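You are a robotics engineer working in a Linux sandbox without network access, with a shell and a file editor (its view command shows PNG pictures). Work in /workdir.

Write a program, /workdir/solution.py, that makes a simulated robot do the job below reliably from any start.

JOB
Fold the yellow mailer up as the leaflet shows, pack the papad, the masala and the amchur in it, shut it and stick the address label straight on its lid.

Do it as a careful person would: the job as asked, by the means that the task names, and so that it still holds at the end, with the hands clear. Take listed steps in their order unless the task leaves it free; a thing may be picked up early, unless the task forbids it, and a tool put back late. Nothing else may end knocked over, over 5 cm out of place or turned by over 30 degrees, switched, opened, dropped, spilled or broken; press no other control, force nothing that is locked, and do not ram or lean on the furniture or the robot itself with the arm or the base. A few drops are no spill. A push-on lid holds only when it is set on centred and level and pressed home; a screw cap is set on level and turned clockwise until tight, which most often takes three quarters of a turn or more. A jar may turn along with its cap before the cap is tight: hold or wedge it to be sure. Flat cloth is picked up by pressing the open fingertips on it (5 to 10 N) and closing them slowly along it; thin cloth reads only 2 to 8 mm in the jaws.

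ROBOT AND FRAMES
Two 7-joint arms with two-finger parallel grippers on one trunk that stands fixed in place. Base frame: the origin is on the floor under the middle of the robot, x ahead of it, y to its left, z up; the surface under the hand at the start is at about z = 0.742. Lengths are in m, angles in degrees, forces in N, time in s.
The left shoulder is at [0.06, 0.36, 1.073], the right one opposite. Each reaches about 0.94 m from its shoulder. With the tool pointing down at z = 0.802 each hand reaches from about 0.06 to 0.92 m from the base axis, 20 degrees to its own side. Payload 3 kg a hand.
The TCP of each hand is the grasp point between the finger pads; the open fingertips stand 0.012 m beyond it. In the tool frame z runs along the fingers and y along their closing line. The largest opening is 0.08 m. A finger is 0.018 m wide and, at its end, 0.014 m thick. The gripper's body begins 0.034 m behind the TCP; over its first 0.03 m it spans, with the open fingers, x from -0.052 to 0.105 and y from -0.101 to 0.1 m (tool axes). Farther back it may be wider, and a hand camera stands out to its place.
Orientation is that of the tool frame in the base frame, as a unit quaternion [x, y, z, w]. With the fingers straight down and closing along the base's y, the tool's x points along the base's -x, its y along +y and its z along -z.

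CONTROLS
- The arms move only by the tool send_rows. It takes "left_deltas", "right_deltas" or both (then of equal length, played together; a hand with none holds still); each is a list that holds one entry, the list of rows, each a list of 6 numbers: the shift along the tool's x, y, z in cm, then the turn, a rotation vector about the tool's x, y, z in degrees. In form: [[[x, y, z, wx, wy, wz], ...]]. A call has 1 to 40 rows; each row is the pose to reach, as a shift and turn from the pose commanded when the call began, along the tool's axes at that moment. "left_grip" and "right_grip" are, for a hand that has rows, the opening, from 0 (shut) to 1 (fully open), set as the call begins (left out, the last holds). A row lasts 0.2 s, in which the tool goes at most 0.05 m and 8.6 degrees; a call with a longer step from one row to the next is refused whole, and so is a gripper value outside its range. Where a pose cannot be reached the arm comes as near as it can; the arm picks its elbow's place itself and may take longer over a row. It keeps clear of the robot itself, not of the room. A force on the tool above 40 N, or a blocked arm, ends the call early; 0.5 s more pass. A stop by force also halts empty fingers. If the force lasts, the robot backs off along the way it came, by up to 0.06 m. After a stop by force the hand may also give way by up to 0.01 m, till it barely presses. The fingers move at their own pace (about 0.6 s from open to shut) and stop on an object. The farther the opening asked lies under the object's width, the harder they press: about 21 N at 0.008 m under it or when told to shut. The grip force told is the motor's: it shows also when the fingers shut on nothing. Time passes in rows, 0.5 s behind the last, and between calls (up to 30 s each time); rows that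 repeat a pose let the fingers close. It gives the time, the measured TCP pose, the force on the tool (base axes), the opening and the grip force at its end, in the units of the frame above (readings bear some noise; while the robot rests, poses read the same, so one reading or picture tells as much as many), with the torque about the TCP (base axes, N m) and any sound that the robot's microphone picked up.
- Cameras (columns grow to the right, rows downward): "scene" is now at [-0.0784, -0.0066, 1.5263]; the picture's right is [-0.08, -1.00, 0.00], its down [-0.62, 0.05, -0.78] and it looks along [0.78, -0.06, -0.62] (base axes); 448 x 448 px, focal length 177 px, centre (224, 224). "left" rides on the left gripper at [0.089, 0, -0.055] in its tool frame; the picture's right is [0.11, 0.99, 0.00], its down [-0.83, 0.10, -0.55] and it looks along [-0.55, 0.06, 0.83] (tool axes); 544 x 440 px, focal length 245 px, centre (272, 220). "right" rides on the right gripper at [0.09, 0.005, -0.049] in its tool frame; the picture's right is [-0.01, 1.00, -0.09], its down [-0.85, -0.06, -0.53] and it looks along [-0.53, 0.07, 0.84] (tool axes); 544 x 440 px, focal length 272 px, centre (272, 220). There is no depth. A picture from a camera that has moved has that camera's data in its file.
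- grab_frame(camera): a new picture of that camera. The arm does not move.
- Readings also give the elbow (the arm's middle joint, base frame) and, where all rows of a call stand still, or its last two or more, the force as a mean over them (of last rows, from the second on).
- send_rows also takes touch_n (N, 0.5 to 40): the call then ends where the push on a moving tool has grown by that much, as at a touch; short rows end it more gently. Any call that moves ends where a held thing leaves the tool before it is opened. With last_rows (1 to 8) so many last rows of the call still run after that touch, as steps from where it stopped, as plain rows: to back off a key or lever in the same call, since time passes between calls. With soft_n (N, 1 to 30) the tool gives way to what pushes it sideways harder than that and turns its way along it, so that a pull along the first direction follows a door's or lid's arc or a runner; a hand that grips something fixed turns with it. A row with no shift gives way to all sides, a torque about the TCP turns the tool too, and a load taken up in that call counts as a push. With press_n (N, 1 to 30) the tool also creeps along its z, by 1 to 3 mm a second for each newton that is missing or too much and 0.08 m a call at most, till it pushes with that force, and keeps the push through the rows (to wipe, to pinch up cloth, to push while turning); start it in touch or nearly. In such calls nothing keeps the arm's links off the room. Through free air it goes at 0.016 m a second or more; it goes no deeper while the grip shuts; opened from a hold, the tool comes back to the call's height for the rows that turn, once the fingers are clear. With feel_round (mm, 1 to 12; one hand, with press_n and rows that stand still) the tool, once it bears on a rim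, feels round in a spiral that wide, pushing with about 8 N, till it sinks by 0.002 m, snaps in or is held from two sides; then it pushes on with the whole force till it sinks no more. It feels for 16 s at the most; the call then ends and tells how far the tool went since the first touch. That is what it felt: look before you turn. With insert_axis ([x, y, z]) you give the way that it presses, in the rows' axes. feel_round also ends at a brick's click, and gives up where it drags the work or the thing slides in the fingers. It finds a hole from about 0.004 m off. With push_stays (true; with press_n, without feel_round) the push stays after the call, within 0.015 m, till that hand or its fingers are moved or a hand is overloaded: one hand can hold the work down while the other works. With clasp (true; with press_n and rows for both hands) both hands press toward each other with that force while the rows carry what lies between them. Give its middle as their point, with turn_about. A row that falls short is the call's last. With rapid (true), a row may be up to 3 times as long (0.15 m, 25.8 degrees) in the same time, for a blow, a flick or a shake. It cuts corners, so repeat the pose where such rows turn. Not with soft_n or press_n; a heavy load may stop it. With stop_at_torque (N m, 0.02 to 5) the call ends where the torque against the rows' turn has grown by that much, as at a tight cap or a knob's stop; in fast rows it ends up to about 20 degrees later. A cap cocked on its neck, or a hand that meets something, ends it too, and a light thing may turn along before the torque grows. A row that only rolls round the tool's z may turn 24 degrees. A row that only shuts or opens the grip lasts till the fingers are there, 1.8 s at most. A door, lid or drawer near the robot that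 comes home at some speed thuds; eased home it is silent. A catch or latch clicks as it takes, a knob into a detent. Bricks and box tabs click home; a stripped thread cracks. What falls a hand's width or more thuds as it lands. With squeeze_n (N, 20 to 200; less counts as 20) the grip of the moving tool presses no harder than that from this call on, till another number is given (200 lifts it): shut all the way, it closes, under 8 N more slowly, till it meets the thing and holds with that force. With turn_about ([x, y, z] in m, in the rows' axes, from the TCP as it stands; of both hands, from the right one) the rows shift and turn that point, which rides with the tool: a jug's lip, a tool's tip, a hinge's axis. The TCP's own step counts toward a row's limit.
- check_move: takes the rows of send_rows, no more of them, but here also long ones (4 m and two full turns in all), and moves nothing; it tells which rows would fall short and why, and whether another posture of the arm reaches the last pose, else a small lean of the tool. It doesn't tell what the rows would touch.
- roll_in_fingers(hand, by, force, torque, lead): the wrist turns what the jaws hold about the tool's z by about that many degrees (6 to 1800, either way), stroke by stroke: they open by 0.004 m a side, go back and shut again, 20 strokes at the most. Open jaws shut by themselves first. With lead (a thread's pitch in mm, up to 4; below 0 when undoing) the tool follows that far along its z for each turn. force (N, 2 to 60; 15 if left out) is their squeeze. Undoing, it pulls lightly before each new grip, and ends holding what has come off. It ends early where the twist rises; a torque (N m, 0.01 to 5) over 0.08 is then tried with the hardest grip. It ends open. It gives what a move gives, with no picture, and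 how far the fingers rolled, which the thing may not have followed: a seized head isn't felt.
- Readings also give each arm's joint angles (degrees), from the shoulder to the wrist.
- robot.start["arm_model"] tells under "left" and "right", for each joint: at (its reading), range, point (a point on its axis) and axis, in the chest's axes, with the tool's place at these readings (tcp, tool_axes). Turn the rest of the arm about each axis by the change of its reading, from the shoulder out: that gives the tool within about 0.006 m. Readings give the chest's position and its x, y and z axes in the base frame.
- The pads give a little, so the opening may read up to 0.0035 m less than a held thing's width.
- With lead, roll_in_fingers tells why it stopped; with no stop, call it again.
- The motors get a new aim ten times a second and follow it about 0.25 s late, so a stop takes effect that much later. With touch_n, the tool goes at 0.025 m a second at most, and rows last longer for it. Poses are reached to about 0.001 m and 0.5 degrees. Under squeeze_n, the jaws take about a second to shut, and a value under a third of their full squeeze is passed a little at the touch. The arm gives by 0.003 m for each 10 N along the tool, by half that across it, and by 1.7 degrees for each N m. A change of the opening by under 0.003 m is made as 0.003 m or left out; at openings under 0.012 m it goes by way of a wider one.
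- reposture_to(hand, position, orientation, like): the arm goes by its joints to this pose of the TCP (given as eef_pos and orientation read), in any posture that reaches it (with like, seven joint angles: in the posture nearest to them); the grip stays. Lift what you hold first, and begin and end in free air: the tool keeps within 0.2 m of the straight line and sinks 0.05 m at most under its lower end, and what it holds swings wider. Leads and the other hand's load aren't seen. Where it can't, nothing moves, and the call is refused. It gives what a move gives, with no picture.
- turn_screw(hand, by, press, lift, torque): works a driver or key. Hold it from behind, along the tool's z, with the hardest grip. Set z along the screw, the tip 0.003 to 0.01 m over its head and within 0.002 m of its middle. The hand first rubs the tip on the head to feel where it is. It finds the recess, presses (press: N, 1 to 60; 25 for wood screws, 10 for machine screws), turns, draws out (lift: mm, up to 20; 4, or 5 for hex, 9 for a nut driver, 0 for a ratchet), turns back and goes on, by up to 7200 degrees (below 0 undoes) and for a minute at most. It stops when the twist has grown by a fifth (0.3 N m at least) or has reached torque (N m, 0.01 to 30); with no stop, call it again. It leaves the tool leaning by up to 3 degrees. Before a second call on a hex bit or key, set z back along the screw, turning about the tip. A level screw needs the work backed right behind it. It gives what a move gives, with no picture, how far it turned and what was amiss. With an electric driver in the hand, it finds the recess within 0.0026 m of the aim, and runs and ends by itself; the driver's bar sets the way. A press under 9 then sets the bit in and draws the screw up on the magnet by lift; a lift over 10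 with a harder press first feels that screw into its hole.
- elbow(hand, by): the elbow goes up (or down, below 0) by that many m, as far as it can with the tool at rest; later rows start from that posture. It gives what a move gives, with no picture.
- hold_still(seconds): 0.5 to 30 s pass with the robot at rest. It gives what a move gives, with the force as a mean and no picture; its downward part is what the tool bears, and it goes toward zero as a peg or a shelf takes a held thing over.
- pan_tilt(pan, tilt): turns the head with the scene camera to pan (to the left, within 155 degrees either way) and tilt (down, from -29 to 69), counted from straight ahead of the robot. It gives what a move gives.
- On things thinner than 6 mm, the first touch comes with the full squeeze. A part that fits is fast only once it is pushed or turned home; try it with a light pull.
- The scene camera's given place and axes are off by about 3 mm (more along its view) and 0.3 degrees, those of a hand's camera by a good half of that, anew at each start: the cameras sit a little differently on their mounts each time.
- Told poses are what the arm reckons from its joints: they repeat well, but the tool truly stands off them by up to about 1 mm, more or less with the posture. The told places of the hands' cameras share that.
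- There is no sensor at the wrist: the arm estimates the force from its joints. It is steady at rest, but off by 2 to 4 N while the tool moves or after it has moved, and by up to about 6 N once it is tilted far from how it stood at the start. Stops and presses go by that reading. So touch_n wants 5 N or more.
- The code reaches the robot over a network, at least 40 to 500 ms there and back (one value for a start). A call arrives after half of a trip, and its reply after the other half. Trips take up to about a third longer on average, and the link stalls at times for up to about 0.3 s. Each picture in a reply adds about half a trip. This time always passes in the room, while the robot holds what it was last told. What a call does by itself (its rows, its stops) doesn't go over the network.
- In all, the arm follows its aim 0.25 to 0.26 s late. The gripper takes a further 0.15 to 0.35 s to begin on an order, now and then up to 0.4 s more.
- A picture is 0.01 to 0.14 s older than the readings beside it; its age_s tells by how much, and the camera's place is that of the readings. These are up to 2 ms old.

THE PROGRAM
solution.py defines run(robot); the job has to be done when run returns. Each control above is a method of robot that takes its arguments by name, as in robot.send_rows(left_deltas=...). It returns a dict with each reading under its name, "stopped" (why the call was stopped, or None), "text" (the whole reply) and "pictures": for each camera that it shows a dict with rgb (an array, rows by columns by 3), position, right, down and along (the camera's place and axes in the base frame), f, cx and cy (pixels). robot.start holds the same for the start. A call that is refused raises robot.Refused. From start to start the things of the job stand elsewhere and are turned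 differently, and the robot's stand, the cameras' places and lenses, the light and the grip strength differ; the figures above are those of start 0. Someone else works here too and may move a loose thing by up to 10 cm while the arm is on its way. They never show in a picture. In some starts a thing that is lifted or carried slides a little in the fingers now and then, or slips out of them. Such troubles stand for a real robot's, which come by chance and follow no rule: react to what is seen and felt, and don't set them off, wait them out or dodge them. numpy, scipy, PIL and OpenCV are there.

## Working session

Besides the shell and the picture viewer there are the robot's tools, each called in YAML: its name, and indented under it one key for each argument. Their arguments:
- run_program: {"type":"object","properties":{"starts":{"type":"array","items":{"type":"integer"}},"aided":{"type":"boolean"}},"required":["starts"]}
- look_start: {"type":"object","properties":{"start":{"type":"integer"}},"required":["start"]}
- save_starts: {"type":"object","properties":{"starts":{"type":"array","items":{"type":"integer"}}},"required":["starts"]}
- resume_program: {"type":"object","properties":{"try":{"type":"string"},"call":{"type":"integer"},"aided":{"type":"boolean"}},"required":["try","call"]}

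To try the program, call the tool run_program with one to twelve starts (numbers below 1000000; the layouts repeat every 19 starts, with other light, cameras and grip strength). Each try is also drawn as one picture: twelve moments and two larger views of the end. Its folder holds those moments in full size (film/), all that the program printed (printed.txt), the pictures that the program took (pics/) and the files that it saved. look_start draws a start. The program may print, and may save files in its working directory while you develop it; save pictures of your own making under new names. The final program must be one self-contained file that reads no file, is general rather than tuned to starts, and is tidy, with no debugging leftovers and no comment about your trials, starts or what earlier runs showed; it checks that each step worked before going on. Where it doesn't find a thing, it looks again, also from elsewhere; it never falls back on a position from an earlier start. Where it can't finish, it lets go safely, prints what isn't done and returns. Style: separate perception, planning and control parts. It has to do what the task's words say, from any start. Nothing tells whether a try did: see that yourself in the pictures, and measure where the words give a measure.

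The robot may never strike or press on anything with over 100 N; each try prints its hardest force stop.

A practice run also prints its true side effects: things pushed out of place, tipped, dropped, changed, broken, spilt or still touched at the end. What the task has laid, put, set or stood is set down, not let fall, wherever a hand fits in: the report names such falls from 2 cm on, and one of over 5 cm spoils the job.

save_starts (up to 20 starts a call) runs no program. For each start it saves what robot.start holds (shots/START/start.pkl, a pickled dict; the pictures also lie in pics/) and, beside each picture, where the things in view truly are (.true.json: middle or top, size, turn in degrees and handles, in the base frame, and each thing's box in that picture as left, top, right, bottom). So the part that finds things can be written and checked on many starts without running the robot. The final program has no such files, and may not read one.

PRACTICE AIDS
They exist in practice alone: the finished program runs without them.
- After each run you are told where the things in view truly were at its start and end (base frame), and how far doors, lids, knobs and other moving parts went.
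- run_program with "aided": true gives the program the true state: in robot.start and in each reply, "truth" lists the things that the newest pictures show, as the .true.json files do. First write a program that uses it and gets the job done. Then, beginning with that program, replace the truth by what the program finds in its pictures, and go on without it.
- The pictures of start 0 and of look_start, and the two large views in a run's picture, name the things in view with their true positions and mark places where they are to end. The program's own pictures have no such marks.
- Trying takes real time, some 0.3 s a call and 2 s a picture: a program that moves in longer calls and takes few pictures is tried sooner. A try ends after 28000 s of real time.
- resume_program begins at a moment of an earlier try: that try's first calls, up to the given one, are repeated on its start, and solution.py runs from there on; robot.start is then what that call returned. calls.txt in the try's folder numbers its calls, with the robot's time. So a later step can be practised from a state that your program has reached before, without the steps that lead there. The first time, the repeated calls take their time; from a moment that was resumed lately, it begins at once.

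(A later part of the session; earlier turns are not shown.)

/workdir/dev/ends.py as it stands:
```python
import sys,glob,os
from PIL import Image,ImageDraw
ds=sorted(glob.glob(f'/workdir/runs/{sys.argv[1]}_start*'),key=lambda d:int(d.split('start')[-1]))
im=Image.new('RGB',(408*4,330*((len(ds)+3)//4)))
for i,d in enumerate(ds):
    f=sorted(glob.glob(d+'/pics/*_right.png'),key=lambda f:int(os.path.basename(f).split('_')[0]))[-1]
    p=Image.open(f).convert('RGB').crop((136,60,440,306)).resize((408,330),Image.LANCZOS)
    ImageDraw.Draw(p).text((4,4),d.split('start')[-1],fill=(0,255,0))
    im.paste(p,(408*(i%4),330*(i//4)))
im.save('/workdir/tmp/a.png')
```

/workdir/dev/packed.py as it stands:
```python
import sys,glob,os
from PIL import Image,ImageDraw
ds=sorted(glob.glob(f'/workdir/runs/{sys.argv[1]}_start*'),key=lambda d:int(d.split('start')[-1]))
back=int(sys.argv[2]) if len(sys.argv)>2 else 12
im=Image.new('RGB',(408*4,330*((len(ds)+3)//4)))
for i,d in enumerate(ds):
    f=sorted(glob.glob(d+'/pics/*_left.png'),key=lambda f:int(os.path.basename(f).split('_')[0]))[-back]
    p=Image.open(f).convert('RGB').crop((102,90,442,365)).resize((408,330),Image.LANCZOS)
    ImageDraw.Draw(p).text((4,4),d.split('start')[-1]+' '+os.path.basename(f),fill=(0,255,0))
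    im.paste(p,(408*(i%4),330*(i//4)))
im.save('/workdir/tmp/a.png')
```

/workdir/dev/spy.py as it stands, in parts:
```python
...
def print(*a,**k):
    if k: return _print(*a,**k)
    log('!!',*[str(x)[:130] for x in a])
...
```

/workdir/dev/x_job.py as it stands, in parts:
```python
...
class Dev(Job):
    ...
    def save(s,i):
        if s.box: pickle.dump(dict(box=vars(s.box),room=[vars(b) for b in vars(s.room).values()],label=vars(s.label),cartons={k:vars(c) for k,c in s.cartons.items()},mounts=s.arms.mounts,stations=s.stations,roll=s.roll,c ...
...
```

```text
truly, parts that move: yellow mailer right back ear turns from 90 (shut) to 0 (open) degrees: 0 at the start, -6.8 to 136.5 on the way, 89.4 at the end; yellow mailer right lid wing turns from 90 (shut) to 0 (open) degrees: 0 at the start, 0 to 152.6 on the way, 90.3 at the end; yellow mailer right wall top turns from 90 (shut) to 0 (open) degrees: -0 at the start, -0.2 to 83.2 on the way, 83.1 at the end; yellow mailer right inner wall turns from 90 (shut) to 0 (open) degrees: 0 at the start, 0 to 132.5 on the way, 96.1 at the end; yellow mailer right outer wall turns from 90 (shut) to 0 (open) degrees: -0 at the start, -1 to 90.6 on the way, 89.5 at the end; yellow mailer back wall turns from 90 (shut) to 0 (open) degrees: -0 at the start, -0 to 91.4 on the way, 91.1 at the end; yellow mailer lid turns from 90 (shut) to 0 (open) degrees: -0 at the start, -1.1 to 91.5 on the way, 91.5 at the end; yellow mailer right front ear turns from 90 (shut) to 0 (open) degrees: -0 at the start, -10.9 to 138 on the way, 89.4 at the end
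The mailer is folded, packed, shut and labelled.

start 184: the program ran to its end; ended at 1094 s after 602 calls; force stops 0; side effects: none; picture: runs/111_start184/film.png
truly, at the start (base frame, m): yellow mailer middle [0.721, -0.013, 0.733], turned 64.0 degrees; papad middle [0.802, 0.337, 0.741], turned 59.0 degrees; yellow mailer inside top [0.717, -0.012, 0.735], turned 64.0 degrees; masala middle [0.71, 0.343, 0.742], turned -147.0 degrees; amchur middle [0.718, 0.251, 0.742], turned -22.0 degrees; address label middle [0.636, -0.282, 0.807], turned -111.0 degrees; yellow mailer left wall top middle [0.659, -0.143, 0.733], turned to -0.0 degrees (shut 90.0, open 0.0); yellow mailer left inner wall middle [0.646, -0.17, 0.733], turned to 0.0 degrees (shut 90.0, open 0.0); yellow mailer left outer wall middle [0.672, -0.116, 0.733], turned to -0.0 degrees (shut 90.0, open 0.0); yellow mailer left back ear middle [0.605, -0.074, 0.733], turned to 0.0 degrees (shut 90.0, open 0.0); label feeder middle [0.678, -0.298, 0.769], turned -111.0 degrees; yellow mailer left front ear middle [0.746, -0.142, 0.733], turned to -0.0 degrees (shut 90.0, open 0.0); yellow mailer left lid wing middle [0.537, -0.03, 0.733], turned to 0.0 degrees (shut 90.0, open 0.0); yellow mailer tuck flap middle [0.511, 0.087, 0.733], turned to -0.0 degrees (shut 90.0, open 0.0); yellow mailer back wall middle [0.649, 0.021, 0.733], turned to -0.0 degrees (shut 90.0, open 0.0); yellow mailer right lid wing middle [0.618, 0.14, 0.733], turned to 0.0 degrees (shut 90.0, open 0.0)
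truly, at the end (base frame, m): address label middle [0.716, 0.086, 0.788], turned -78.0 degrees; yellow mailer right wall top middle [0.727, 0.024, 0.788], turned to 84.3 degrees (shut 90.0, open 0.0); yellow mailer left wall top middle [0.694, 0.186, 0.789], turned to 79.5 degrees (shut 90.0, open 0.0); yellow mailer right lid wing middle [0.727, 0.032, 0.766], turned to 90.3 degrees (shut 90.0, open 0.0); yellow mailer right outer wall middle [0.728, 0.021, 0.761], turned to 89.5 degrees (shut 90.0, open 0.0); yellow mailer left lid wing middle [0.697, 0.178, 0.766], turned to 90.7 degrees (shut 90.0, open 0.0); yellow mailer left outer wall middle [0.693, 0.189, 0.761], turned to 89.6 degrees (shut 90.0, open 0.0); yellow mailer right inner wall middle [0.727, 0.028, 0.762], turned to 94.9 degrees (shut 90.0, open 0.0); yellow mailer left inner wall middle [0.695, 0.182, 0.763], turned to 99.7 degrees (shut 90.0, open 0.0); yellow mailer lid middle [0.711, 0.105, 0.786], turned to 91.5 degrees (shut 90.0, open 0.0); yellow mailer front wall middle [0.659, 0.094, 0.76], turned to 89.4 degrees (shut 90.0, open 0.0); yellow mailer tuck flap middle [0.662, 0.095, 0.76], turned to 88.0 degrees (shut 90.0, open 0.0); yellow mailer back wall middle [0.762, 0.115, 0.761], turned to 90.9 degrees (shut 90.0, open 0.0); label feeder middle [0.678, -0.298, 0.769], turned -111.0 degrees; mailer leaflet middle [1.093, -0.07, 0.864], turned -95.0 degrees
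truly, parts that move: yellow mailer left wall top turns from 90 (shut) to 0 (open) degrees: -0 at the start, -0.1 to 79.8 on the way, 79.5 at the end; yellow mailer left inner wall turns from 90 (shut) to 0 (open) degrees: 0 at the start, 0 to 129.2 on the way, 99.7 at the end; yellow mailer left outer wall turns from 90 (shut) to 0 (open) degrees: -0 at the start, -0 to 90.6 on the way, 89.6 at the end; yellow mailer left back ear turns from 90 (shut) to 0 (open) degrees: 0 at the start, -6.4 to 136.1 on the way, 89.5 at the end; yellow mailer left front ear turns from 90 (shut) to 0 (open) degrees: -0 at the start, -13.5 to 138.6 on the way, 89.5 at the end; yellow mailer left lid wing turns from 90 (shut) to 0 (open) degrees: 0 at the start, -1.4 to 153 on the way, 90.7 at the end; yellow mailer tuck flap turns from 90 (shut) to 0 (open) degrees: -0 at the start, -0 to 127.7 on the way, 88 at the end; yellow mailer back wall turns from 90 (shut) to 0 (open) degrees: -0 at the start, -0 to 91.4 on the way, 90.9 at the end
The mailer is folded, packed, shut and labelled.

start 185: the program ran to its end; ended at 1163 s after 521 calls; force stops 0; side effects: none; picture: runs/111_start185/film.png
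truly, at the start (base frame, m): yellow mailer middle [0.519, 0.13, 0.75], turned -119.0 degrees; papad middle [0.534, 0.441, 0.757], turned -22.0 degrees; yellow mailer inside top [0.523, 0.128, 0.752], turned -119.0 degrees; masala middle [0.685, 0.381, 0.759], turned 148.0 degrees; amchur middle [0.445, 0.396, 0.758], turned -7.0 degrees; address label middle [0.748, -0.248, 0.824], turned -48.0 degrees; yellow mailer right lid wing middle [0.614, -0.039, 0.75], turned to 0.0 degrees (shut 90.0, open 0.0); yellow mailer right back ear middle [0.536, -0.006, 0.75], turned to 0.0 degrees (shut 90.0, open 0.0); label feeder middle [0.782, -0.218, 0.786], turned -48.0 degrees; yellow mailer lid middle [0.663, 0.05, 0.75], turned to -0.0 degrees (shut 90.0, open 0.0); yellow mailer tuck flap middle [0.731, 0.012, 0.75], turned to -0.0 degrees (shut 90.0, open 0.0); yellow mailer left front ear middle [0.501, 0.266, 0.75], turned to -0.0 degrees (shut 90.0, open 0.0); yellow mailer back wall middle [0.592, 0.089, 0.75], turned to -0.0 degrees (shut 90.0, open 0.0); yellow mailer right wall top middle [0.444, -0.005, 0.75], turned to -0.0 degrees (shut 90.0, open 0.0); yellow mailer right inner wall middle [0.428, -0.033, 0.75], turned to -0.0 degrees (shut 90.0, open 0.0); yellow mailer right outer wall middle [0.46, 0.025, 0.75], turned to -0.0 degrees (shut 90.0, open 0.0)
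truly, at the end (base frame, m): address label middle [0.534, -0.065, 0.81], turned -78.0 degrees; yellow mailer right wall top middle [0.548, -0.129, 0.811], turned to 85.0 degrees (shut 90.0, open 0.0); yellow mailer left wall top middle [0.509, 0.042, 0.811], turned to 84.9 degrees (shut 90.0, open 0.0); yellow mailer right lid wing middle [0.547, -0.12, 0.786], turned to 92.2 degrees (shut 90.0, open 0.0); yellow mailer right outer wall middle [0.549, -0.132, 0.781], turned to 89.6 degrees (shut 90.0, open 0.0); yellow mailer left lid wing middle [0.512, 0.033, 0.786], turned to 93.0 degrees (shut 90.0, open 0.0); yellow mailer left outer wall middle [0.509, 0.045, 0.781], turned to 89.6 degrees (shut 90.0, open 0.0); yellow mailer right inner wall middle [0.547, -0.125, 0.782], turned to 94.3 degrees (shut 90.0, open 0.0); yellow mailer left inner wall middle [0.51, 0.038, 0.782], turned to 94.4 degrees (shut 90.0, open 0.0); yellow mailer lid middle [0.529, -0.043, 0.808], turned to 91.5 degrees (shut 90.0, open 0.0); yellow mailer front wall middle [0.477, -0.055, 0.78], turned to 89.4 degrees (shut 90.0, open 0.0); yellow mailer tuck flap middle [0.479, -0.055, 0.779], turned to 88.1 degrees (shut 90.0, open 0.0); yellow mailer back wall middle [0.58, -0.032, 0.781], turned to 91.1 degrees (shut 90.0, open 0.0); label feeder middle [0.782, -0.218, 0.786], turned -48.0 degrees
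truly, parts that move: yellow mailer right lid wing turns from 90 (shut) to 0 (open) degrees: 0 at the start, 0 to 155.3 on the way, 92.2 at the end; yellow mailer right back ear turns from 90 (shut) to 0 (open) degrees: 0 at the start, -6.4 to 136 on the way, 89.5 at the end; yellow mailer lid turns from 90 (shut) to 0 (open) degrees: -0 at the start, -0 to 91.5 on the way, 91.5 at the end; yellow mailer tuck flap turns from 90 (shut) to 0 (open) degrees: -0 at the start, -0 to 129.2 on the way, 88.1 at the end; yellow mailer left front ear turns from 90 (shut) to 0 (open) degrees: -0 at the start, -12.4 to 138.4 on the way, 89.5 at the end; yellow mailer back wall turns from 90 (shut) to 0 (open) degrees: -0 at the start, -0 to 91.3 on the way, 91.1 at the end; yellow mailer right wall top turns from 90 (shut) to 0 (open) degrees: -0 at the start, -0.2 to 85.7 on the way, 85 at the end; yellow mailer right inner wall turns from 90 (shut) to 0 (open) degrees: -0 at the start, -0 to 126.7 on the way, 94.3 at the end
The mailer is folded, packed, shut and labelled.

start 186: the program ran to its end; ended at 1178 s after 604 calls; force stops 0; side effects: none; picture: runs/111_start186/film.png
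truly, at the start (base frame, m): yellow mailer middle [0.492, -0.24, 0.749], turned 34.0 degrees; papad middle [0.432, 0.181, 0.757], turned 159.0 degrees; yellow mailer inside top [0.489, -0.236, 0.751], turned 34.0 degrees; masala middle [0.62, 0.139, 0.757], turned -125.0 degrees; amchur middle [0.61, 0.037, 0.758], turned -157.0 degrees; address label middle [0.507, -0.499, 0.823], turned -143.0 degrees; yellow mailer front wall middle [0.537, -0.306, 0.749], turned to 0.0 degrees (shut 90.0, open 0.0); yellow mailer left front ear middle [0.443, -0.369, 0.749], turned to -0.0 degrees (shut 90.0, open 0.0); yellow mailer left outer wall middle [0.393, -0.307, 0.749], turned to -0.0 degrees (shut 90.0, open 0.0); yellow mailer right front ear middle [0.629, -0.241, 0.749], turned to -0.0 degrees (shut 90.0, open 0.0); yellow mailer left wall top middle [0.369, -0.324, 0.749], turned to -0.0 degrees (shut 90.0, open 0.0); label feeder middle [0.535, -0.535, 0.785], turned -143.0 degrees; yellow mailer left inner wall middle [0.345, -0.34, 0.749], turned to 0.0 degrees (shut 90.0, open 0.0); yellow mailer back wall middle [0.446, -0.174, 0.749], turned to -0.0 degrees (shut 90.0, open 0.0); yellow mailer right outer wall middle [0.59, -0.172, 0.749], turned to -0.0 degrees (shut 90.0, open 0.0); yellow mailer right lid wing middle [0.485, -0.052, 0.749], turned to 0.0 degrees (shut 90.0, open 0.0)
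truly, at the end (base frame, m): address label middle [0.474, -0.093, 0.801], turned -74.0 degrees; yellow mailer left wall top middle [0.44, 0.014, 0.802], turned to 88.5 degrees (shut 90.0, open 0.0); yellow mailer right wall top middle [0.494, -0.157, 0.802], turned to 80.8 degrees (shut 90.0, open 0.0); yellow mailer left lid wing middle [0.444, 0.006, 0.781], turned to 91.1 degrees (shut 90.0, open 0.0); yellow mailer left outer wall middle [0.439, 0.017, 0.776], turned to 89.5 degrees (shut 90.0, open 0.0); yellow mailer right lid wing middle [0.492, -0.149, 0.781], turned to 91.5 degrees (shut 90.0, open 0.0); yellow mailer left inner wall middle [0.442, 0.01, 0.777], turned to 90.7 degrees (shut 90.0, open 0.0); yellow mailer right outer wall middle [0.495, -0.161, 0.776], turned to 89.5 degrees (shut 90.0, open 0.0); yellow mailer right inner wall middle [0.492, -0.154, 0.777], turned to 98.3 degrees (shut 90.0, open 0.0); yellow mailer lid middle [0.467, -0.072, 0.799], turned to 91.4 degrees (shut 90.0, open 0.0); yellow mailer front wall middle [0.415, -0.088, 0.775], turned to 89.3 degrees (shut 90.0, open 0.0); yellow mailer tuck flap middle [0.418, -0.087, 0.774], turned to 88.1 degrees (shut 90.0, open 0.0); yellow mailer back wall middle [0.518, -0.056, 0.776], turned to 91.2 degrees (shut 90.0, open 0.0); mailer leaflet middle [0.792, -0.247, 0.881], turned -99.0 degrees; label feeder middle [0.535, -0.535, 0.785], turned -143.0 degrees
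truly, parts that move: yellow mailer front wall turns from 90 (shut) to 0 (open) degrees: 0 at the start, 0 to 138.9 on the way, 89.3 at the end; yellow mailer left front ear turns from 90 (shut) to 0 (open) degrees: -0 at the start, -9 to 136.9 on the way, 89.5 at the end; yellow mailer left outer wall turns from 90 (shut) to 0 (open) degrees: -0 at the start, -0 to 90.6 on the way, 89.5 at the end; yellow mailer right front ear turns from 90 (shut) to 0 (open) degrees: -0 at the start, -9 to 138.5 on the way, 89.5 at the end; yellow mailer left wall top turns from 90 (shut) to 0 (open) degrees: -0 at the start, -0.2 to 88.6 on the way, 88.5 at the end; yellow mailer left inner wall turns from 90 (shut) to 0 (open) degrees: 0 at the start, 0 to 129.9 on the way, 90.7 at the end; yellow mailer back wall turns from 90 (shut) to 0 (open) degrees: -0 at the start, -0 to 91.5 on the way, 91.2 at the end; yellow mailer right outer wall turns from 90 (shut) to 0 (open) degrees: -0 at the start, -0.8 to 90.5 on the way, 89.5 at the end
While trying to put the papad aside: the papad is no longer there
The mailer is folded, packed, shut and labelled.

start 245: the program ran to its end; ended at 1113 s after 583 calls; force stops 0; side effects: none; picture: runs/111_start245/film.png
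truly, at the start (base frame, m): yellow mailer middle [0.421, -0.297, 0.748], turned -85.0 degrees; papad middle [0.637, -0.011, 0.756], turned -112.0 degrees; yellow mailer inside top [0.426, -0.297, 0.749], turned -85.0 degrees; masala middle [0.548, -0.099, 0.757], turned 20.0 degrees; amchur middle [0.563, 0.06, 0.757], turned -123.0 degrees; address label middle [0.411, -0.587, 0.822], turned -130.0 degrees; yellow mailer right outer wall middle [0.432, -0.417, 0.748], turned to -0.0 degrees (shut 90.0, open 0.0); yellow mailer right wall top middle [0.435, -0.449, 0.748], turned to -0.0 degrees (shut 90.0, open 0.0); yellow mailer right back ear middle [0.513, -0.402, 0.748], turned to 0.0 degrees (shut 90.0, open 0.0); yellow mailer right inner wall middle [0.437, -0.48, 0.748], turned to -0.0 degrees (shut 90.0, open 0.0); yellow mailer right front ear middle [0.349, -0.416, 0.748], turned to -0.0 degrees (shut 90.0, open 0.0); yellow mailer back wall middle [0.505, -0.29, 0.748], turned to -0.0 degrees (shut 90.0, open 0.0); yellow mailer right lid wing middle [0.596, -0.384, 0.748], turned to 0.0 degrees (shut 90.0, open 0.0); yellow mailer front wall middle [0.338, -0.305, 0.748], turned to 0.0 degrees (shut 90.0, open 0.0); label feeder middle [0.446, -0.617, 0.784], turned -130.0 degrees; yellow mailer lid middle [0.587, -0.283, 0.748], turned to -0.0 degrees (shut 90.0, open 0.0)
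truly, at the end (base frame, m): address label middle [0.495, -0.093, 0.805], turned -75.0 degrees; yellow mailer right wall top middle [0.511, -0.156, 0.805], turned to 93.7 degrees (shut 90.0, open 0.0); yellow mailer left wall top middle [0.464, 0.015, 0.806], turned to 79.6 degrees (shut 90.0, open 0.0); yellow mailer right lid wing middle [0.51, -0.147, 0.782], turned to 91.9 degrees (shut 90.0, open 0.0); yellow mailer right outer wall middle [0.512, -0.159, 0.777], turned to 89.5 degrees (shut 90.0, open 0.0); yellow mailer left lid wing middle [0.468, 0.007, 0.782], turned to 91.2 degrees (shut 90.0, open 0.0); yellow mailer left outer wall middle [0.464, 0.018, 0.777], turned to 89.6 degrees (shut 90.0, open 0.0); yellow mailer left inner wall middle [0.465, 0.011, 0.779], turned to 99.5 degrees (shut 90.0, open 0.0); yellow mailer right inner wall middle [0.51, -0.152, 0.777], turned to 85.6 degrees (shut 90.0, open 0.0); yellow mailer lid middle [0.488, -0.07, 0.803], turned to 91.4 degrees (shut 90.0, open 0.0); yellow mailer front wall middle [0.434, -0.085, 0.776], turned to 89.4 degrees (shut 90.0, open 0.0); yellow mailer tuck flap middle [0.437, -0.084, 0.776], turned to 88.1 degrees (shut 90.0, open 0.0); yellow mailer back wall middle [0.541, -0.056, 0.777], turned to 91.0 degrees (shut 90.0, open 0.0); mailer leaflet middle [0.809, -0.316, 0.879], turned -100.0 degrees; label feeder middle [0.446, -0.617, 0.784], turned -130.0 degrees
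truly, parts that move: yellow mailer right outer wall turns from 90 (shut) to 0 (open) degrees: -0 at the start, -1.3 to 90.4 on the way, 89.5 at the end; yellow mailer right wall top turns from 90 (shut) to 0 (open) degrees: -0 at the start, -0.2 to 97.5 on the way, 93.7 at the end; yellow mailer right back ear turns from 90 (shut) to 0 (open) degrees: 0 at the start, -6.8 to 135.4 on the way, 89.5 at the end; yellow mailer right inner wall turns from 90 (shut) to 0 (open) degrees: -0 at the start, -0 to 109.3 on the way, 85.6 at the end; yellow mailer right front ear turns from 90 (shut) to 0 (open) degrees: -0 at the start, -13.1 to 138.8 on the way, 89.5 at the end; yellow mailer back wall turns from 90 (shut) to 0 (open) degrees: -0 at the start, -0 to 91.3 on the way, 91 at the end; yellow mailer right lid wing turns from 90 (shut) to 0 (open) degrees: 0 at the start, 0 to 155 on the way, 91.9 at the end; yellow mailer front wall turns from 90 (shut) to 0 (open) degrees: 0 at the start, 0 to 141 on the way, 89.4 at the end
While trying to take the label: it found no way there; nothing moved
The mailer is folded, packed, shut and labelled.

start 189: the program ran to its end; ended at 1359 s after 574 calls; force stops 1, the hardest at 40 N; side effects: none; picture: runs/111_start189/film.png
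truly, at the start (base frame, m): yellow mailer middle [0.598, -0.146, 0.749], turned -167.0 degrees; papad middle [0.704, 0.206, 0.756], turned -25.0 degrees; yellow mailer inside top [0.599, -0.15, 0.751], turned -167.0 degrees; masala middle [0.504, 0.01, 0.757], turned 159.0 degrees; amchur middle [0.587, 0.18, 0.758], turned 114.0 degrees; address label middle [0.419, -0.544, 0.823], turned -79.0 degrees; yellow mailer right back ear middle [0.517, -0.245, 0.749], turned to 0.0 degrees (shut 90.0, open 0.0); yellow mailer right lid wing middle [0.546, -0.32, 0.749], turned to 0.0 degrees (shut 90.0, open 0.0); yellow mailer right wall top middle [0.462, -0.177, 0.749], turned to -0.0 degrees (shut 90.0, open 0.0); yellow mailer right inner wall middle [0.434, -0.184, 0.749], turned to -0.0 degrees (shut 90.0, open 0.0); yellow mailer right outer wall middle [0.492, -0.17, 0.749], turned to -0.0 degrees (shut 90.0, open 0.0); yellow mailer lid middle [0.634, -0.3, 0.749], turned to -0.0 degrees (shut 90.0, open 0.0); yellow mailer back wall middle [0.616, -0.223, 0.749], turned to -0.0 degrees (shut 90.0, open 0.0); yellow mailer tuck flap middle [0.651, -0.372, 0.749], turned to -0.0 degrees (shut 90.0, open 0.0); label feeder middle [0.464, -0.536, 0.785], turned -79.0 degrees; yellow mailer right front ear middle [0.481, -0.092, 0.749], turned to -0.0 degrees (shut 90.0, open 0.0)
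truly, at the end (base frame, m): address label middle [0.562, -0.054, 0.802], turned -76.0 degrees; yellow mailer right wall top middle [0.578, -0.109, 0.802], turned to 93.5 degrees (shut 90.0, open 0.0); yellow mailer left wall top middle [0.537, 0.044, 0.803], turned to 87.4 degrees (shut 90.0, open 0.0); yellow mailer right lid wing middle [0.577, -0.1, 0.781], turned to 90.8 degrees (shut 90.0, open 0.0); yellow mailer right outer wall middle [0.579, -0.112, 0.776], turned to 89.5 degrees (shut 90.0, open 0.0); yellow mailer left lid wing middle [0.54, 0.037, 0.781], turned to 88.8 degrees (shut 90.0, open 0.0); yellow mailer left outer wall middle [0.536, 0.047, 0.776], turned to 89.5 degrees (shut 90.0, open 0.0); yellow mailer right inner wall middle [0.577, -0.105, 0.776], turned to 85.7 degrees (shut 90.0, open 0.0); yellow mailer left inner wall middle [0.538, 0.04, 0.777], turned to 91.8 degrees (shut 90.0, open 0.0); yellow mailer lid middle [0.558, -0.032, 0.8], turned to 91.5 degrees (shut 90.0, open 0.0); yellow mailer front wall middle [0.506, -0.046, 0.776], turned to 89.4 degrees (shut 90.0, open 0.0); yellow mailer tuck flap middle [0.509, -0.045, 0.775], turned to 88.0 degrees (shut 90.0, open 0.0); yellow mailer back wall middle [0.608, -0.019, 0.776], turned to 91.1 degrees (shut 90.0, open 0.0); mailer leaflet middle [0.902, -0.264, 0.88], turned -106.0 degrees; label feeder middle [0.464, -0.536, 0.785], turned -79.0 degrees
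truly, parts that move: yellow mailer right back ear turns from 90 (shut) to 0 (open) degrees: 0 at the start, -6.6 to 137.8 on the way, 89.5 at the end; yellow mailer right lid wing turns from 90 (shut) to 0 (open) degrees: 0 at the start, 0 to 152.7 on the way, 90.8 at the end; yellow mailer right wall top turns from 90 (shut) to 0 (open) degrees: -0 at the start, -0.2 to 96.9 on the way, 93.5 at the end; yellow mailer right inner wall turns from 90 (shut) to 0 (open) degrees: -0 at the start, -0 to 110.2 on the way, 85.7 at the end; yellow mailer right outer wall turns from 90 (shut) to 0 (open) degrees: -0 at the start, -0.8 to 90.5 on the way, 89.5 at the end; yellow mailer lid turns from 90 (shut) to 0 (open) degrees: -0 at the start, -0 to 91.5 on the way, 91.5 at the end; yellow mailer back wall turns from 90 (shut) to 0 (open) degrees: -0 at the start, -0 to 91.4 on the way, 91.1 at the end; yellow mailer tuck flap turns from 90 (shut) to 0 (open) degrees: -0 at the start, -0 to 126.2 on the way, 88 at the end
While trying to roll the right wall over: stopped in row 2 (right hand): the force on the tool passed its limit at 40 N (the readings are from after the stop); the commanded pose is now the measured one
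While trying to take the label: it found no way there; nothing moved
The mailer is folded, packed, shut and labelled.

start 200: the program ran to its end; ended at 1103 s after 559 calls; force stops 0; side effects: none; picture: runs/111_start200/film.png
truly, at the start (base frame, m): yellow mailer middle [0.453, -0.186, 0.732], turned -55.0 degrees; papad middle [0.606, 0.092, 0.739], turned 74.0 degrees; yellow mailer inside top [0.457, -0.184, 0.734], turned -55.0 degrees; masala middle [0.515, 0.133, 0.741], turned -119.0 degrees; amchur middle [0.669, 0.17, 0.741], turned 61.0 degrees; address label middle [0.511, -0.513, 0.806], turned -91.0 degrees; yellow mailer right inner wall middle [0.558, -0.335, 0.732], turned to -0.0 degrees (shut 90.0, open 0.0); yellow mailer right wall top middle [0.539, -0.308, 0.732], turned to -0.0 degrees (shut 90.0, open 0.0); yellow mailer right outer wall middle [0.52, -0.281, 0.732], turned to -0.0 degrees (shut 90.0, open 0.0); yellow mailer right back ear middle [0.582, -0.224, 0.732], turned to 0.0 degrees (shut 90.0, open 0.0); yellow mailer right front ear middle [0.446, -0.32, 0.732], turned to -0.0 degrees (shut 90.0, open 0.0); label feeder middle [0.556, -0.514, 0.768], turned -91.0 degrees; yellow mailer right lid wing middle [0.646, -0.167, 0.732], turned to 0.0 degrees (shut 90.0, open 0.0); yellow mailer left lid wing middle [0.536, -0.011, 0.732], turned to 0.0 degrees (shut 90.0, open 0.0); yellow mailer back wall middle [0.523, -0.137, 0.732], turned to -0.0 degrees (shut 90.0, open 0.0); mailer leaflet middle [0.846, -0.23, 0.864], turned -102.0 degrees
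truly, at the end (base frame, m): address label middle [0.488, -0.094, 0.793], turned -83.0 degrees; yellow mailer right wall top middle [0.491, -0.155, 0.793], turned to 94.3 degrees (shut 90.0, open 0.0); yellow mailer left wall top middle [0.473, 0.007, 0.793], turned to 84.8 degrees (shut 90.0, open 0.0); yellow mailer right lid wing middle [0.491, -0.146, 0.768], turned to 92.5 degrees (shut 90.0, open 0.0); yellow mailer right outer wall middle [0.492, -0.159, 0.763], turned to 89.6 degrees (shut 90.0, open 0.0); yellow mailer right inner wall middle [0.491, -0.152, 0.763], turned to 85.0 degrees (shut 90.0, open 0.0); yellow mailer left lid wing middle [0.475, -0.002, 0.768], turned to 92.4 degrees (shut 90.0, open 0.0); yellow mailer left outer wall middle [0.473, 0.011, 0.763], turned to 89.6 degrees (shut 90.0, open 0.0); yellow mailer left inner wall middle [0.474, 0.004, 0.764], turned to 94.5 degrees (shut 90.0, open 0.0); yellow mailer lid middle [0.483, -0.074, 0.791], turned to 91.5 degrees (shut 90.0, open 0.0); yellow mailer front wall middle [0.428, -0.08, 0.762], turned to 89.4 degrees (shut 90.0, open 0.0); yellow mailer back wall middle [0.536, -0.068, 0.763], turned to 91.0 degrees (shut 90.0, open 0.0); label feeder middle [0.556, -0.514, 0.768], turned -91.0 degrees; mailer leaflet middle [0.846, -0.23, 0.864], turned -102.0 degrees
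truly, parts that move: yellow mailer right inner wall turns from 90 (shut) to 0 (open) degrees: -0 at the start, -0.1 to 112.8 on the way, 85 at the end; yellow mailer right wall top turns from 90 (shut) to 0 (open) degrees: -0 at the start, -0.2 to 95 on the way, 94.3 at the end; yellow mailer right outer wall turns from 90 (shut) to 0 (open) degrees: -0 at the start, -0.8 to 90.4 on the way, 89.6 at the end; yellow mailer right back ear turns from 90 (shut) to 0 (open) degrees: 0 at the start, -5.6 to 136.6 on the way, 89.5 at the end; yellow mailer right front ear turns from 90 (shut) to 0 (open) degrees: -0 at the start, -12.8 to 139.4 on the way, 89.5 at the end; yellow mailer right lid wing turns from 90 (shut) to 0 (open) degrees: 0 at the start, 0 to 156 on the way, 92.5 at the end; yellow mailer left lid wing turns from 90 (shut) to 0 (open) degrees: 0 at the start, -1.3 to 156.1 on the way, 92.4 at the end; yellow mailer back wall turns from 90 (shut) to 0 (open) degrees: -0 at the start, -0 to 91.3 on the way, 91 at the end
The mailer is folded, packed, shut and labelled.

start 264: the program ran to its end; ended at 1236 s after 574 calls; force stops 0; side effects: none; picture: runs/111_start264/film.png
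truly, at the start (base frame, m): yellow mailer middle [0.421, -0.297, 0.748], turned -85.0 degrees; papad middle [0.637, -0.011, 0.756], turned -112.0 degrees; yellow mailer inside top [0.426, -0.297, 0.749], turned -85.0 degrees; masala middle [0.548, -0.099, 0.757], turned 20.0 degrees; amchur middle [0.563, 0.06, 0.757], turned -123.0 degrees; address label middle [0.411, -0.587, 0.822], turned -130.0 degrees; yellow mailer left inner wall middle [0.405, -0.114, 0.748], turned to -0.0 degrees (shut 90.0, open 0.0); yellow mailer left wall top middle [0.408, -0.145, 0.748], turned to -0.0 degrees (shut 90.0, open 0.0); yellow mailer left back ear middle [0.494, -0.178, 0.748], turned to 0.0 degrees (shut 90.0, open 0.0); yellow mailer right outer wall middle [0.432, -0.417, 0.748], turned to -0.0 degrees (shut 90.0, open 0.0); yellow mailer right front ear middle [0.349, -0.416, 0.748], turned to -0.0 degrees (shut 90.0, open 0.0); yellow mailer front wall middle [0.338, -0.305, 0.748], turned to 0.0 degrees (shut 90.0, open 0.0); yellow mailer left outer wall middle [0.411, -0.177, 0.748], turned to -0.0 degrees (shut 90.0, open 0.0); yellow mailer right wall top middle [0.435, -0.449, 0.748], turned to -0.0 degrees (shut 90.0, open 0.0); yellow mailer left lid wing middle [0.579, -0.182, 0.748], turned to 0.0 degrees (shut 90.0, open 0.0); yellow mailer right back ear middle [0.513, -0.402, 0.748], turned to 0.0 degrees (shut 90.0, open 0.0)
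truly, at the end (base frame, m): address label middle [0.497, -0.112, 0.805], turned -78.0 degrees; yellow mailer right wall top middle [0.507, -0.177, 0.805], turned to 93.3 degrees (shut 90.0, open 0.0); yellow mailer left wall top middle [0.472, -0.003, 0.806], turned to 80.5 degrees (shut 90.0, open 0.0); yellow mailer right lid wing middle [0.506, -0.169, 0.782], turned to 90.7 degrees (shut 90.0, open 0.0); yellow mailer right outer wall middle [0.508, -0.18, 0.777], turned to 89.5 degrees (shut 90.0, open 0.0); yellow mailer right inner wall middle [0.506, -0.173, 0.777], turned to 85.9 degrees (shut 90.0, open 0.0); yellow mailer left lid wing middle [0.474, -0.012, 0.782], turned to 92.2 degrees (shut 90.0, open 0.0); yellow mailer left outer wall middle [0.471, 0.0, 0.777], turned to 89.6 degrees (shut 90.0, open 0.0); yellow mailer left inner wall middle [0.472, -0.007, 0.779], turned to 98.6 degrees (shut 90.0, open 0.0); yellow mailer lid middle [0.49, -0.09, 0.803], turned to 91.4 degrees (shut 90.0, open 0.0); yellow mailer front wall middle [0.435, -0.101, 0.776], turned to 89.4 degrees (shut 90.0, open 0.0); yellow mailer tuck flap middle [0.438, -0.101, 0.775], turned to 88.1 degrees (shut 90.0, open 0.0); yellow mailer back wall middle [0.543, -0.079, 0.777], turned to 91.1 degrees (shut 90.0, open 0.0); mailer leaflet middle [0.809, -0.316, 0.879], turned -100.0 degrees; label feeder middle [0.446, -0.617, 0.784], turned -130.0 degrees
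truly, parts that move: yellow mailer left inner wall turns from 90 (shut) to 0 (open) degrees: -0 at the start, -0 to 130.3 on the way, 98.6 at the end; yellow mailer left wall top turns from 90 (shut) to 0 (open) degrees: -0 at the start, -0.2 to 80.7 on the way, 80.5 at the end; yellow mailer left back ear turns from 90 (shut) to 0 (open) degrees: 0 at the start, -6.8 to 135.6 on the way, 89.5 at the end; yellow mailer right outer wall turns from 90 (shut) to 0 (open) degrees: -0 at the start, -1.3 to 90.5 on the way, 89.5 at the end; yellow mailer right front ear turns from 90 (shut) to 0 (open) degrees: -0 at the start, -13.5 to 139.5 on the way, 89.5 at the end; yellow mailer front wall turns from 90 (shut) to 0 (open) degrees: 0 at the start, 0 to 141.2 on the way, 89.4 at the end; yellow mailer left outer wall turns from 90 (shut) to 0 (open) degrees: -0 at the start, -0 to 90.5 on the way, 89.6 at the end; yellow mailer right wall top turns from 90 (shut) to 0 (open) degrees: -0 at the start, -0.2 to 95 on the way, 93.3 at the end
The mailer is folded, packed, shut and labelled.
```

```bash
cd /workdir && cmp solution.py runs/111_start264/solution.py && cmp solution.py runs/110_start168/solution.py && echo same_file && python3 dev/ends.py 111 && cp tmp/a.png tmp/ends111.png && python3 dev/packed.py 111 12 && cp tmp/a.png tmp/p12.png && python3 dev/packed.py 111 13 && cp tmp/a.png tmp/p13.png && python3 - <<'EOF'
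import math
from PIL import Image
a,b=Image.open('tmp/p12.png'),Image.open('tmp/p13.png')
im=Image.new('RGB',(a.width,a.height*2)); im.paste(a,(0,0)); im.paste(b,(0,a.height)); im.resize((a.width*3//4,a.height*3//2),Image.LANCZOS).save('tmp/packed111.png')
E={181:(-82,(.476,.02),(.501,-.149)),182:(-83,(.578,.027),(.598,-.147)),183:(-83,(.467,.058),(.488,-.131)),184:(-78,(.693,.189),(.728,.021)),185:(-78,(.509,.045),(.549,-.132)),186:(-74,(.439,.017),(.495,-.161)),245:(-75,(.464,.018),(.512,-.159)),189:(-76,(.536,.047),(.579,-.112)),200:(-83,(.473,.011),(.492,-.159)),264:(-78,(.471,0),(.508,-.18))}
print({k:round(y-math.degrees(math.atan2(r[1]-l[1],r[0]-l[0])),1) for k,(y,l,r) in E.items()})
EOF
grep "While\|Not done" runs/11[01]_start*/printed.txt | cut -c1-150
```

```text
same_file
{181: -0.4, 182: 0.4, 183: 0.7, 184: 0.2, 185: -0.7, 186: -1.5, 245: -0.2, 189: -1.1, 200: 0.6, 264: 0.4}
runs/110_start170/printed.txt:While trying to put the masala aside: the masala is no longer there
runs/110_start170/printed.txt:While trying to take the label: it found no way there; nothing moved
runs/110_start173/printed.txt:While trying to put the papad aside: stopped in row 5 (left hand): the held thing left the tool; the commanded pose is n
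runs/110_start173/printed.txt:While trying to pack the papad: stopped in row 15 (left hand): the held thing left the tool; the commanded pose is now t
runs/110_start174/printed.txt:While trying to pack the masala: stopped in row 11 (left hand): the held thing left the tool; the commanded pose is now 
runs/110_start175/printed.txt:While trying to pack the masala: stopped in row 14 (left hand): the held thing left the tool; the commanded pose is now 
runs/110_start177/printed.txt:While trying to fold up the front wall: the front wall did not lift
runs/110_start180/printed.txt:While trying to put the amchur aside: the amchur is no longer there
runs/111_start182/printed.txt:While trying to pack the amchur: the amchur is no longer there
runs/111_start186/printed.txt:While trying to put the papad aside: the papad is no longer there
runs/111_start189/printed.txt:While trying to roll the right wall over: stopped in row 2 (right hand): the force on the tool passed its limit at 40 N 
runs/111_start189/printed.txt:While trying to take the label: it found no way there; nothing moved
runs/111_start245/printed.txt:While trying to take the label: it found no way there; nothing moved
```

View /workdir/tmp/ends111.png

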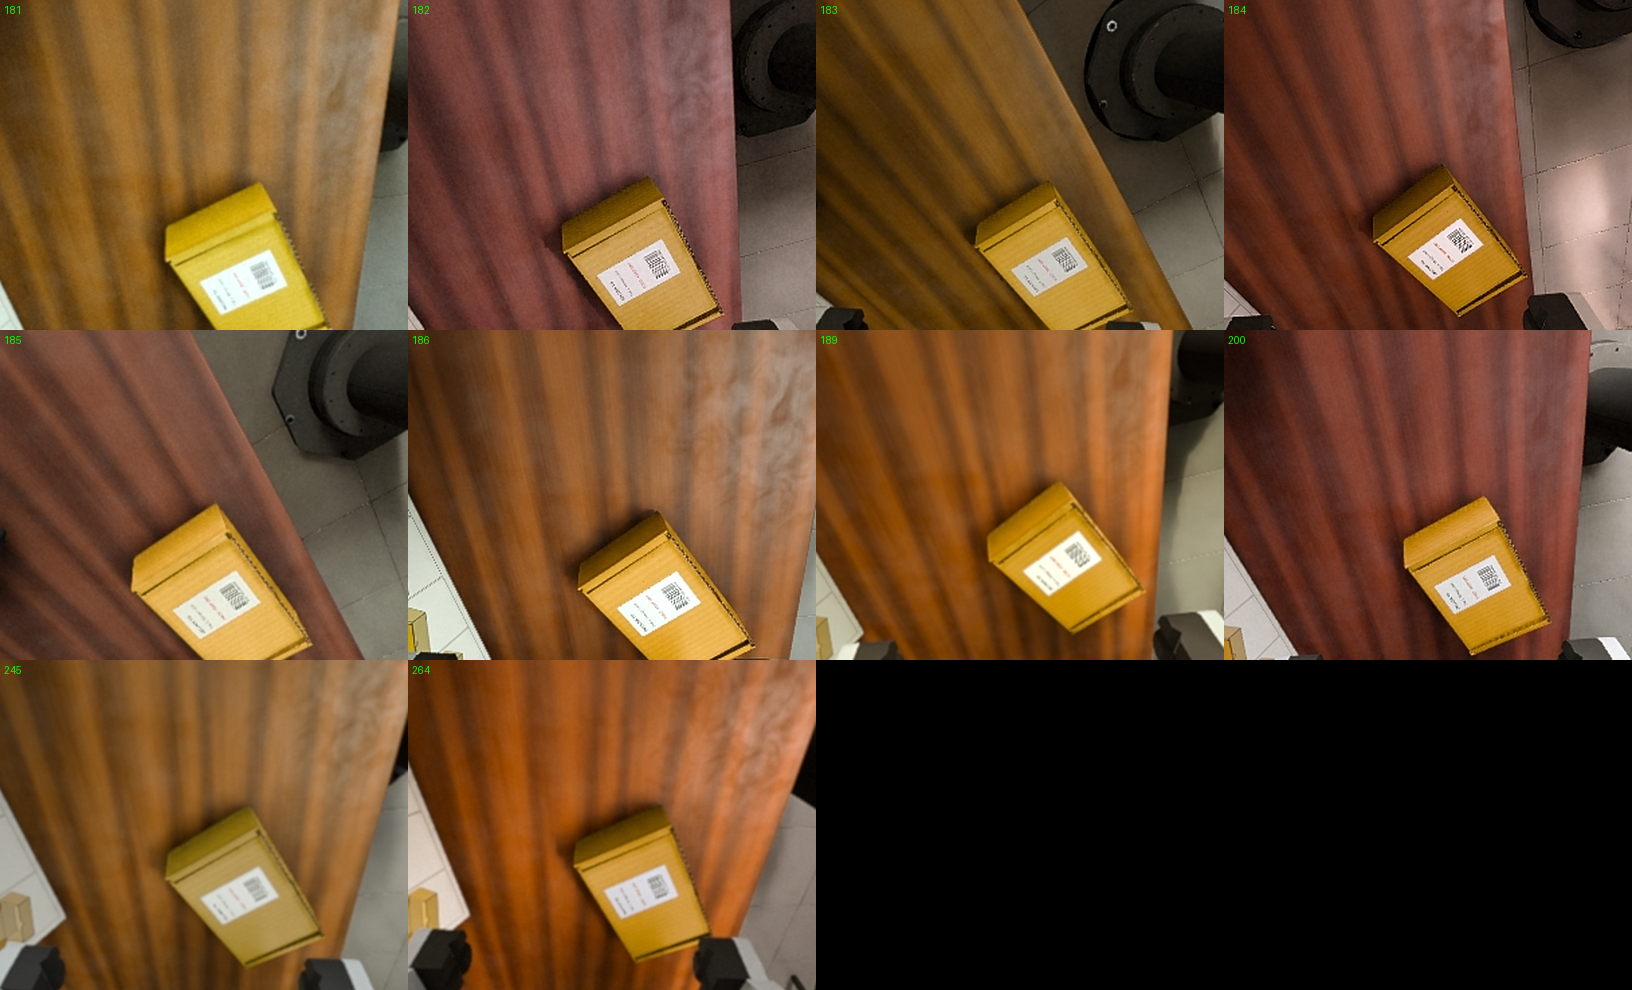

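View /workdir/tmp/packed111.png

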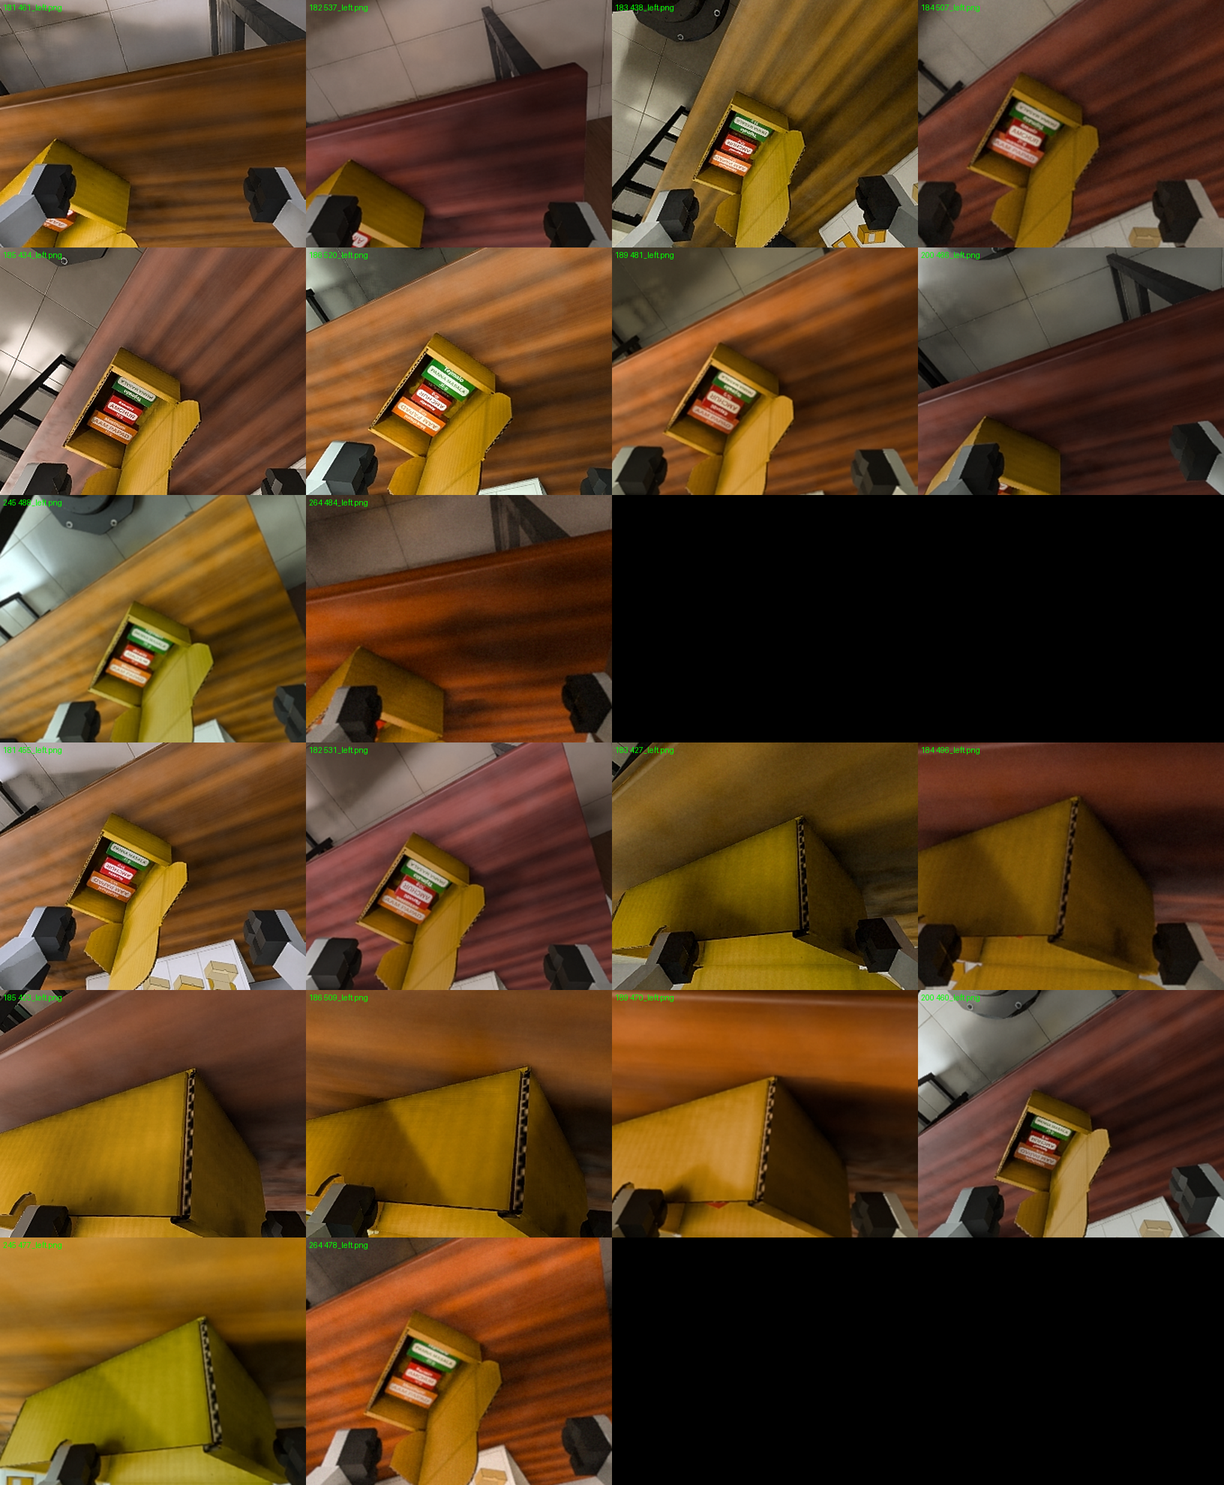

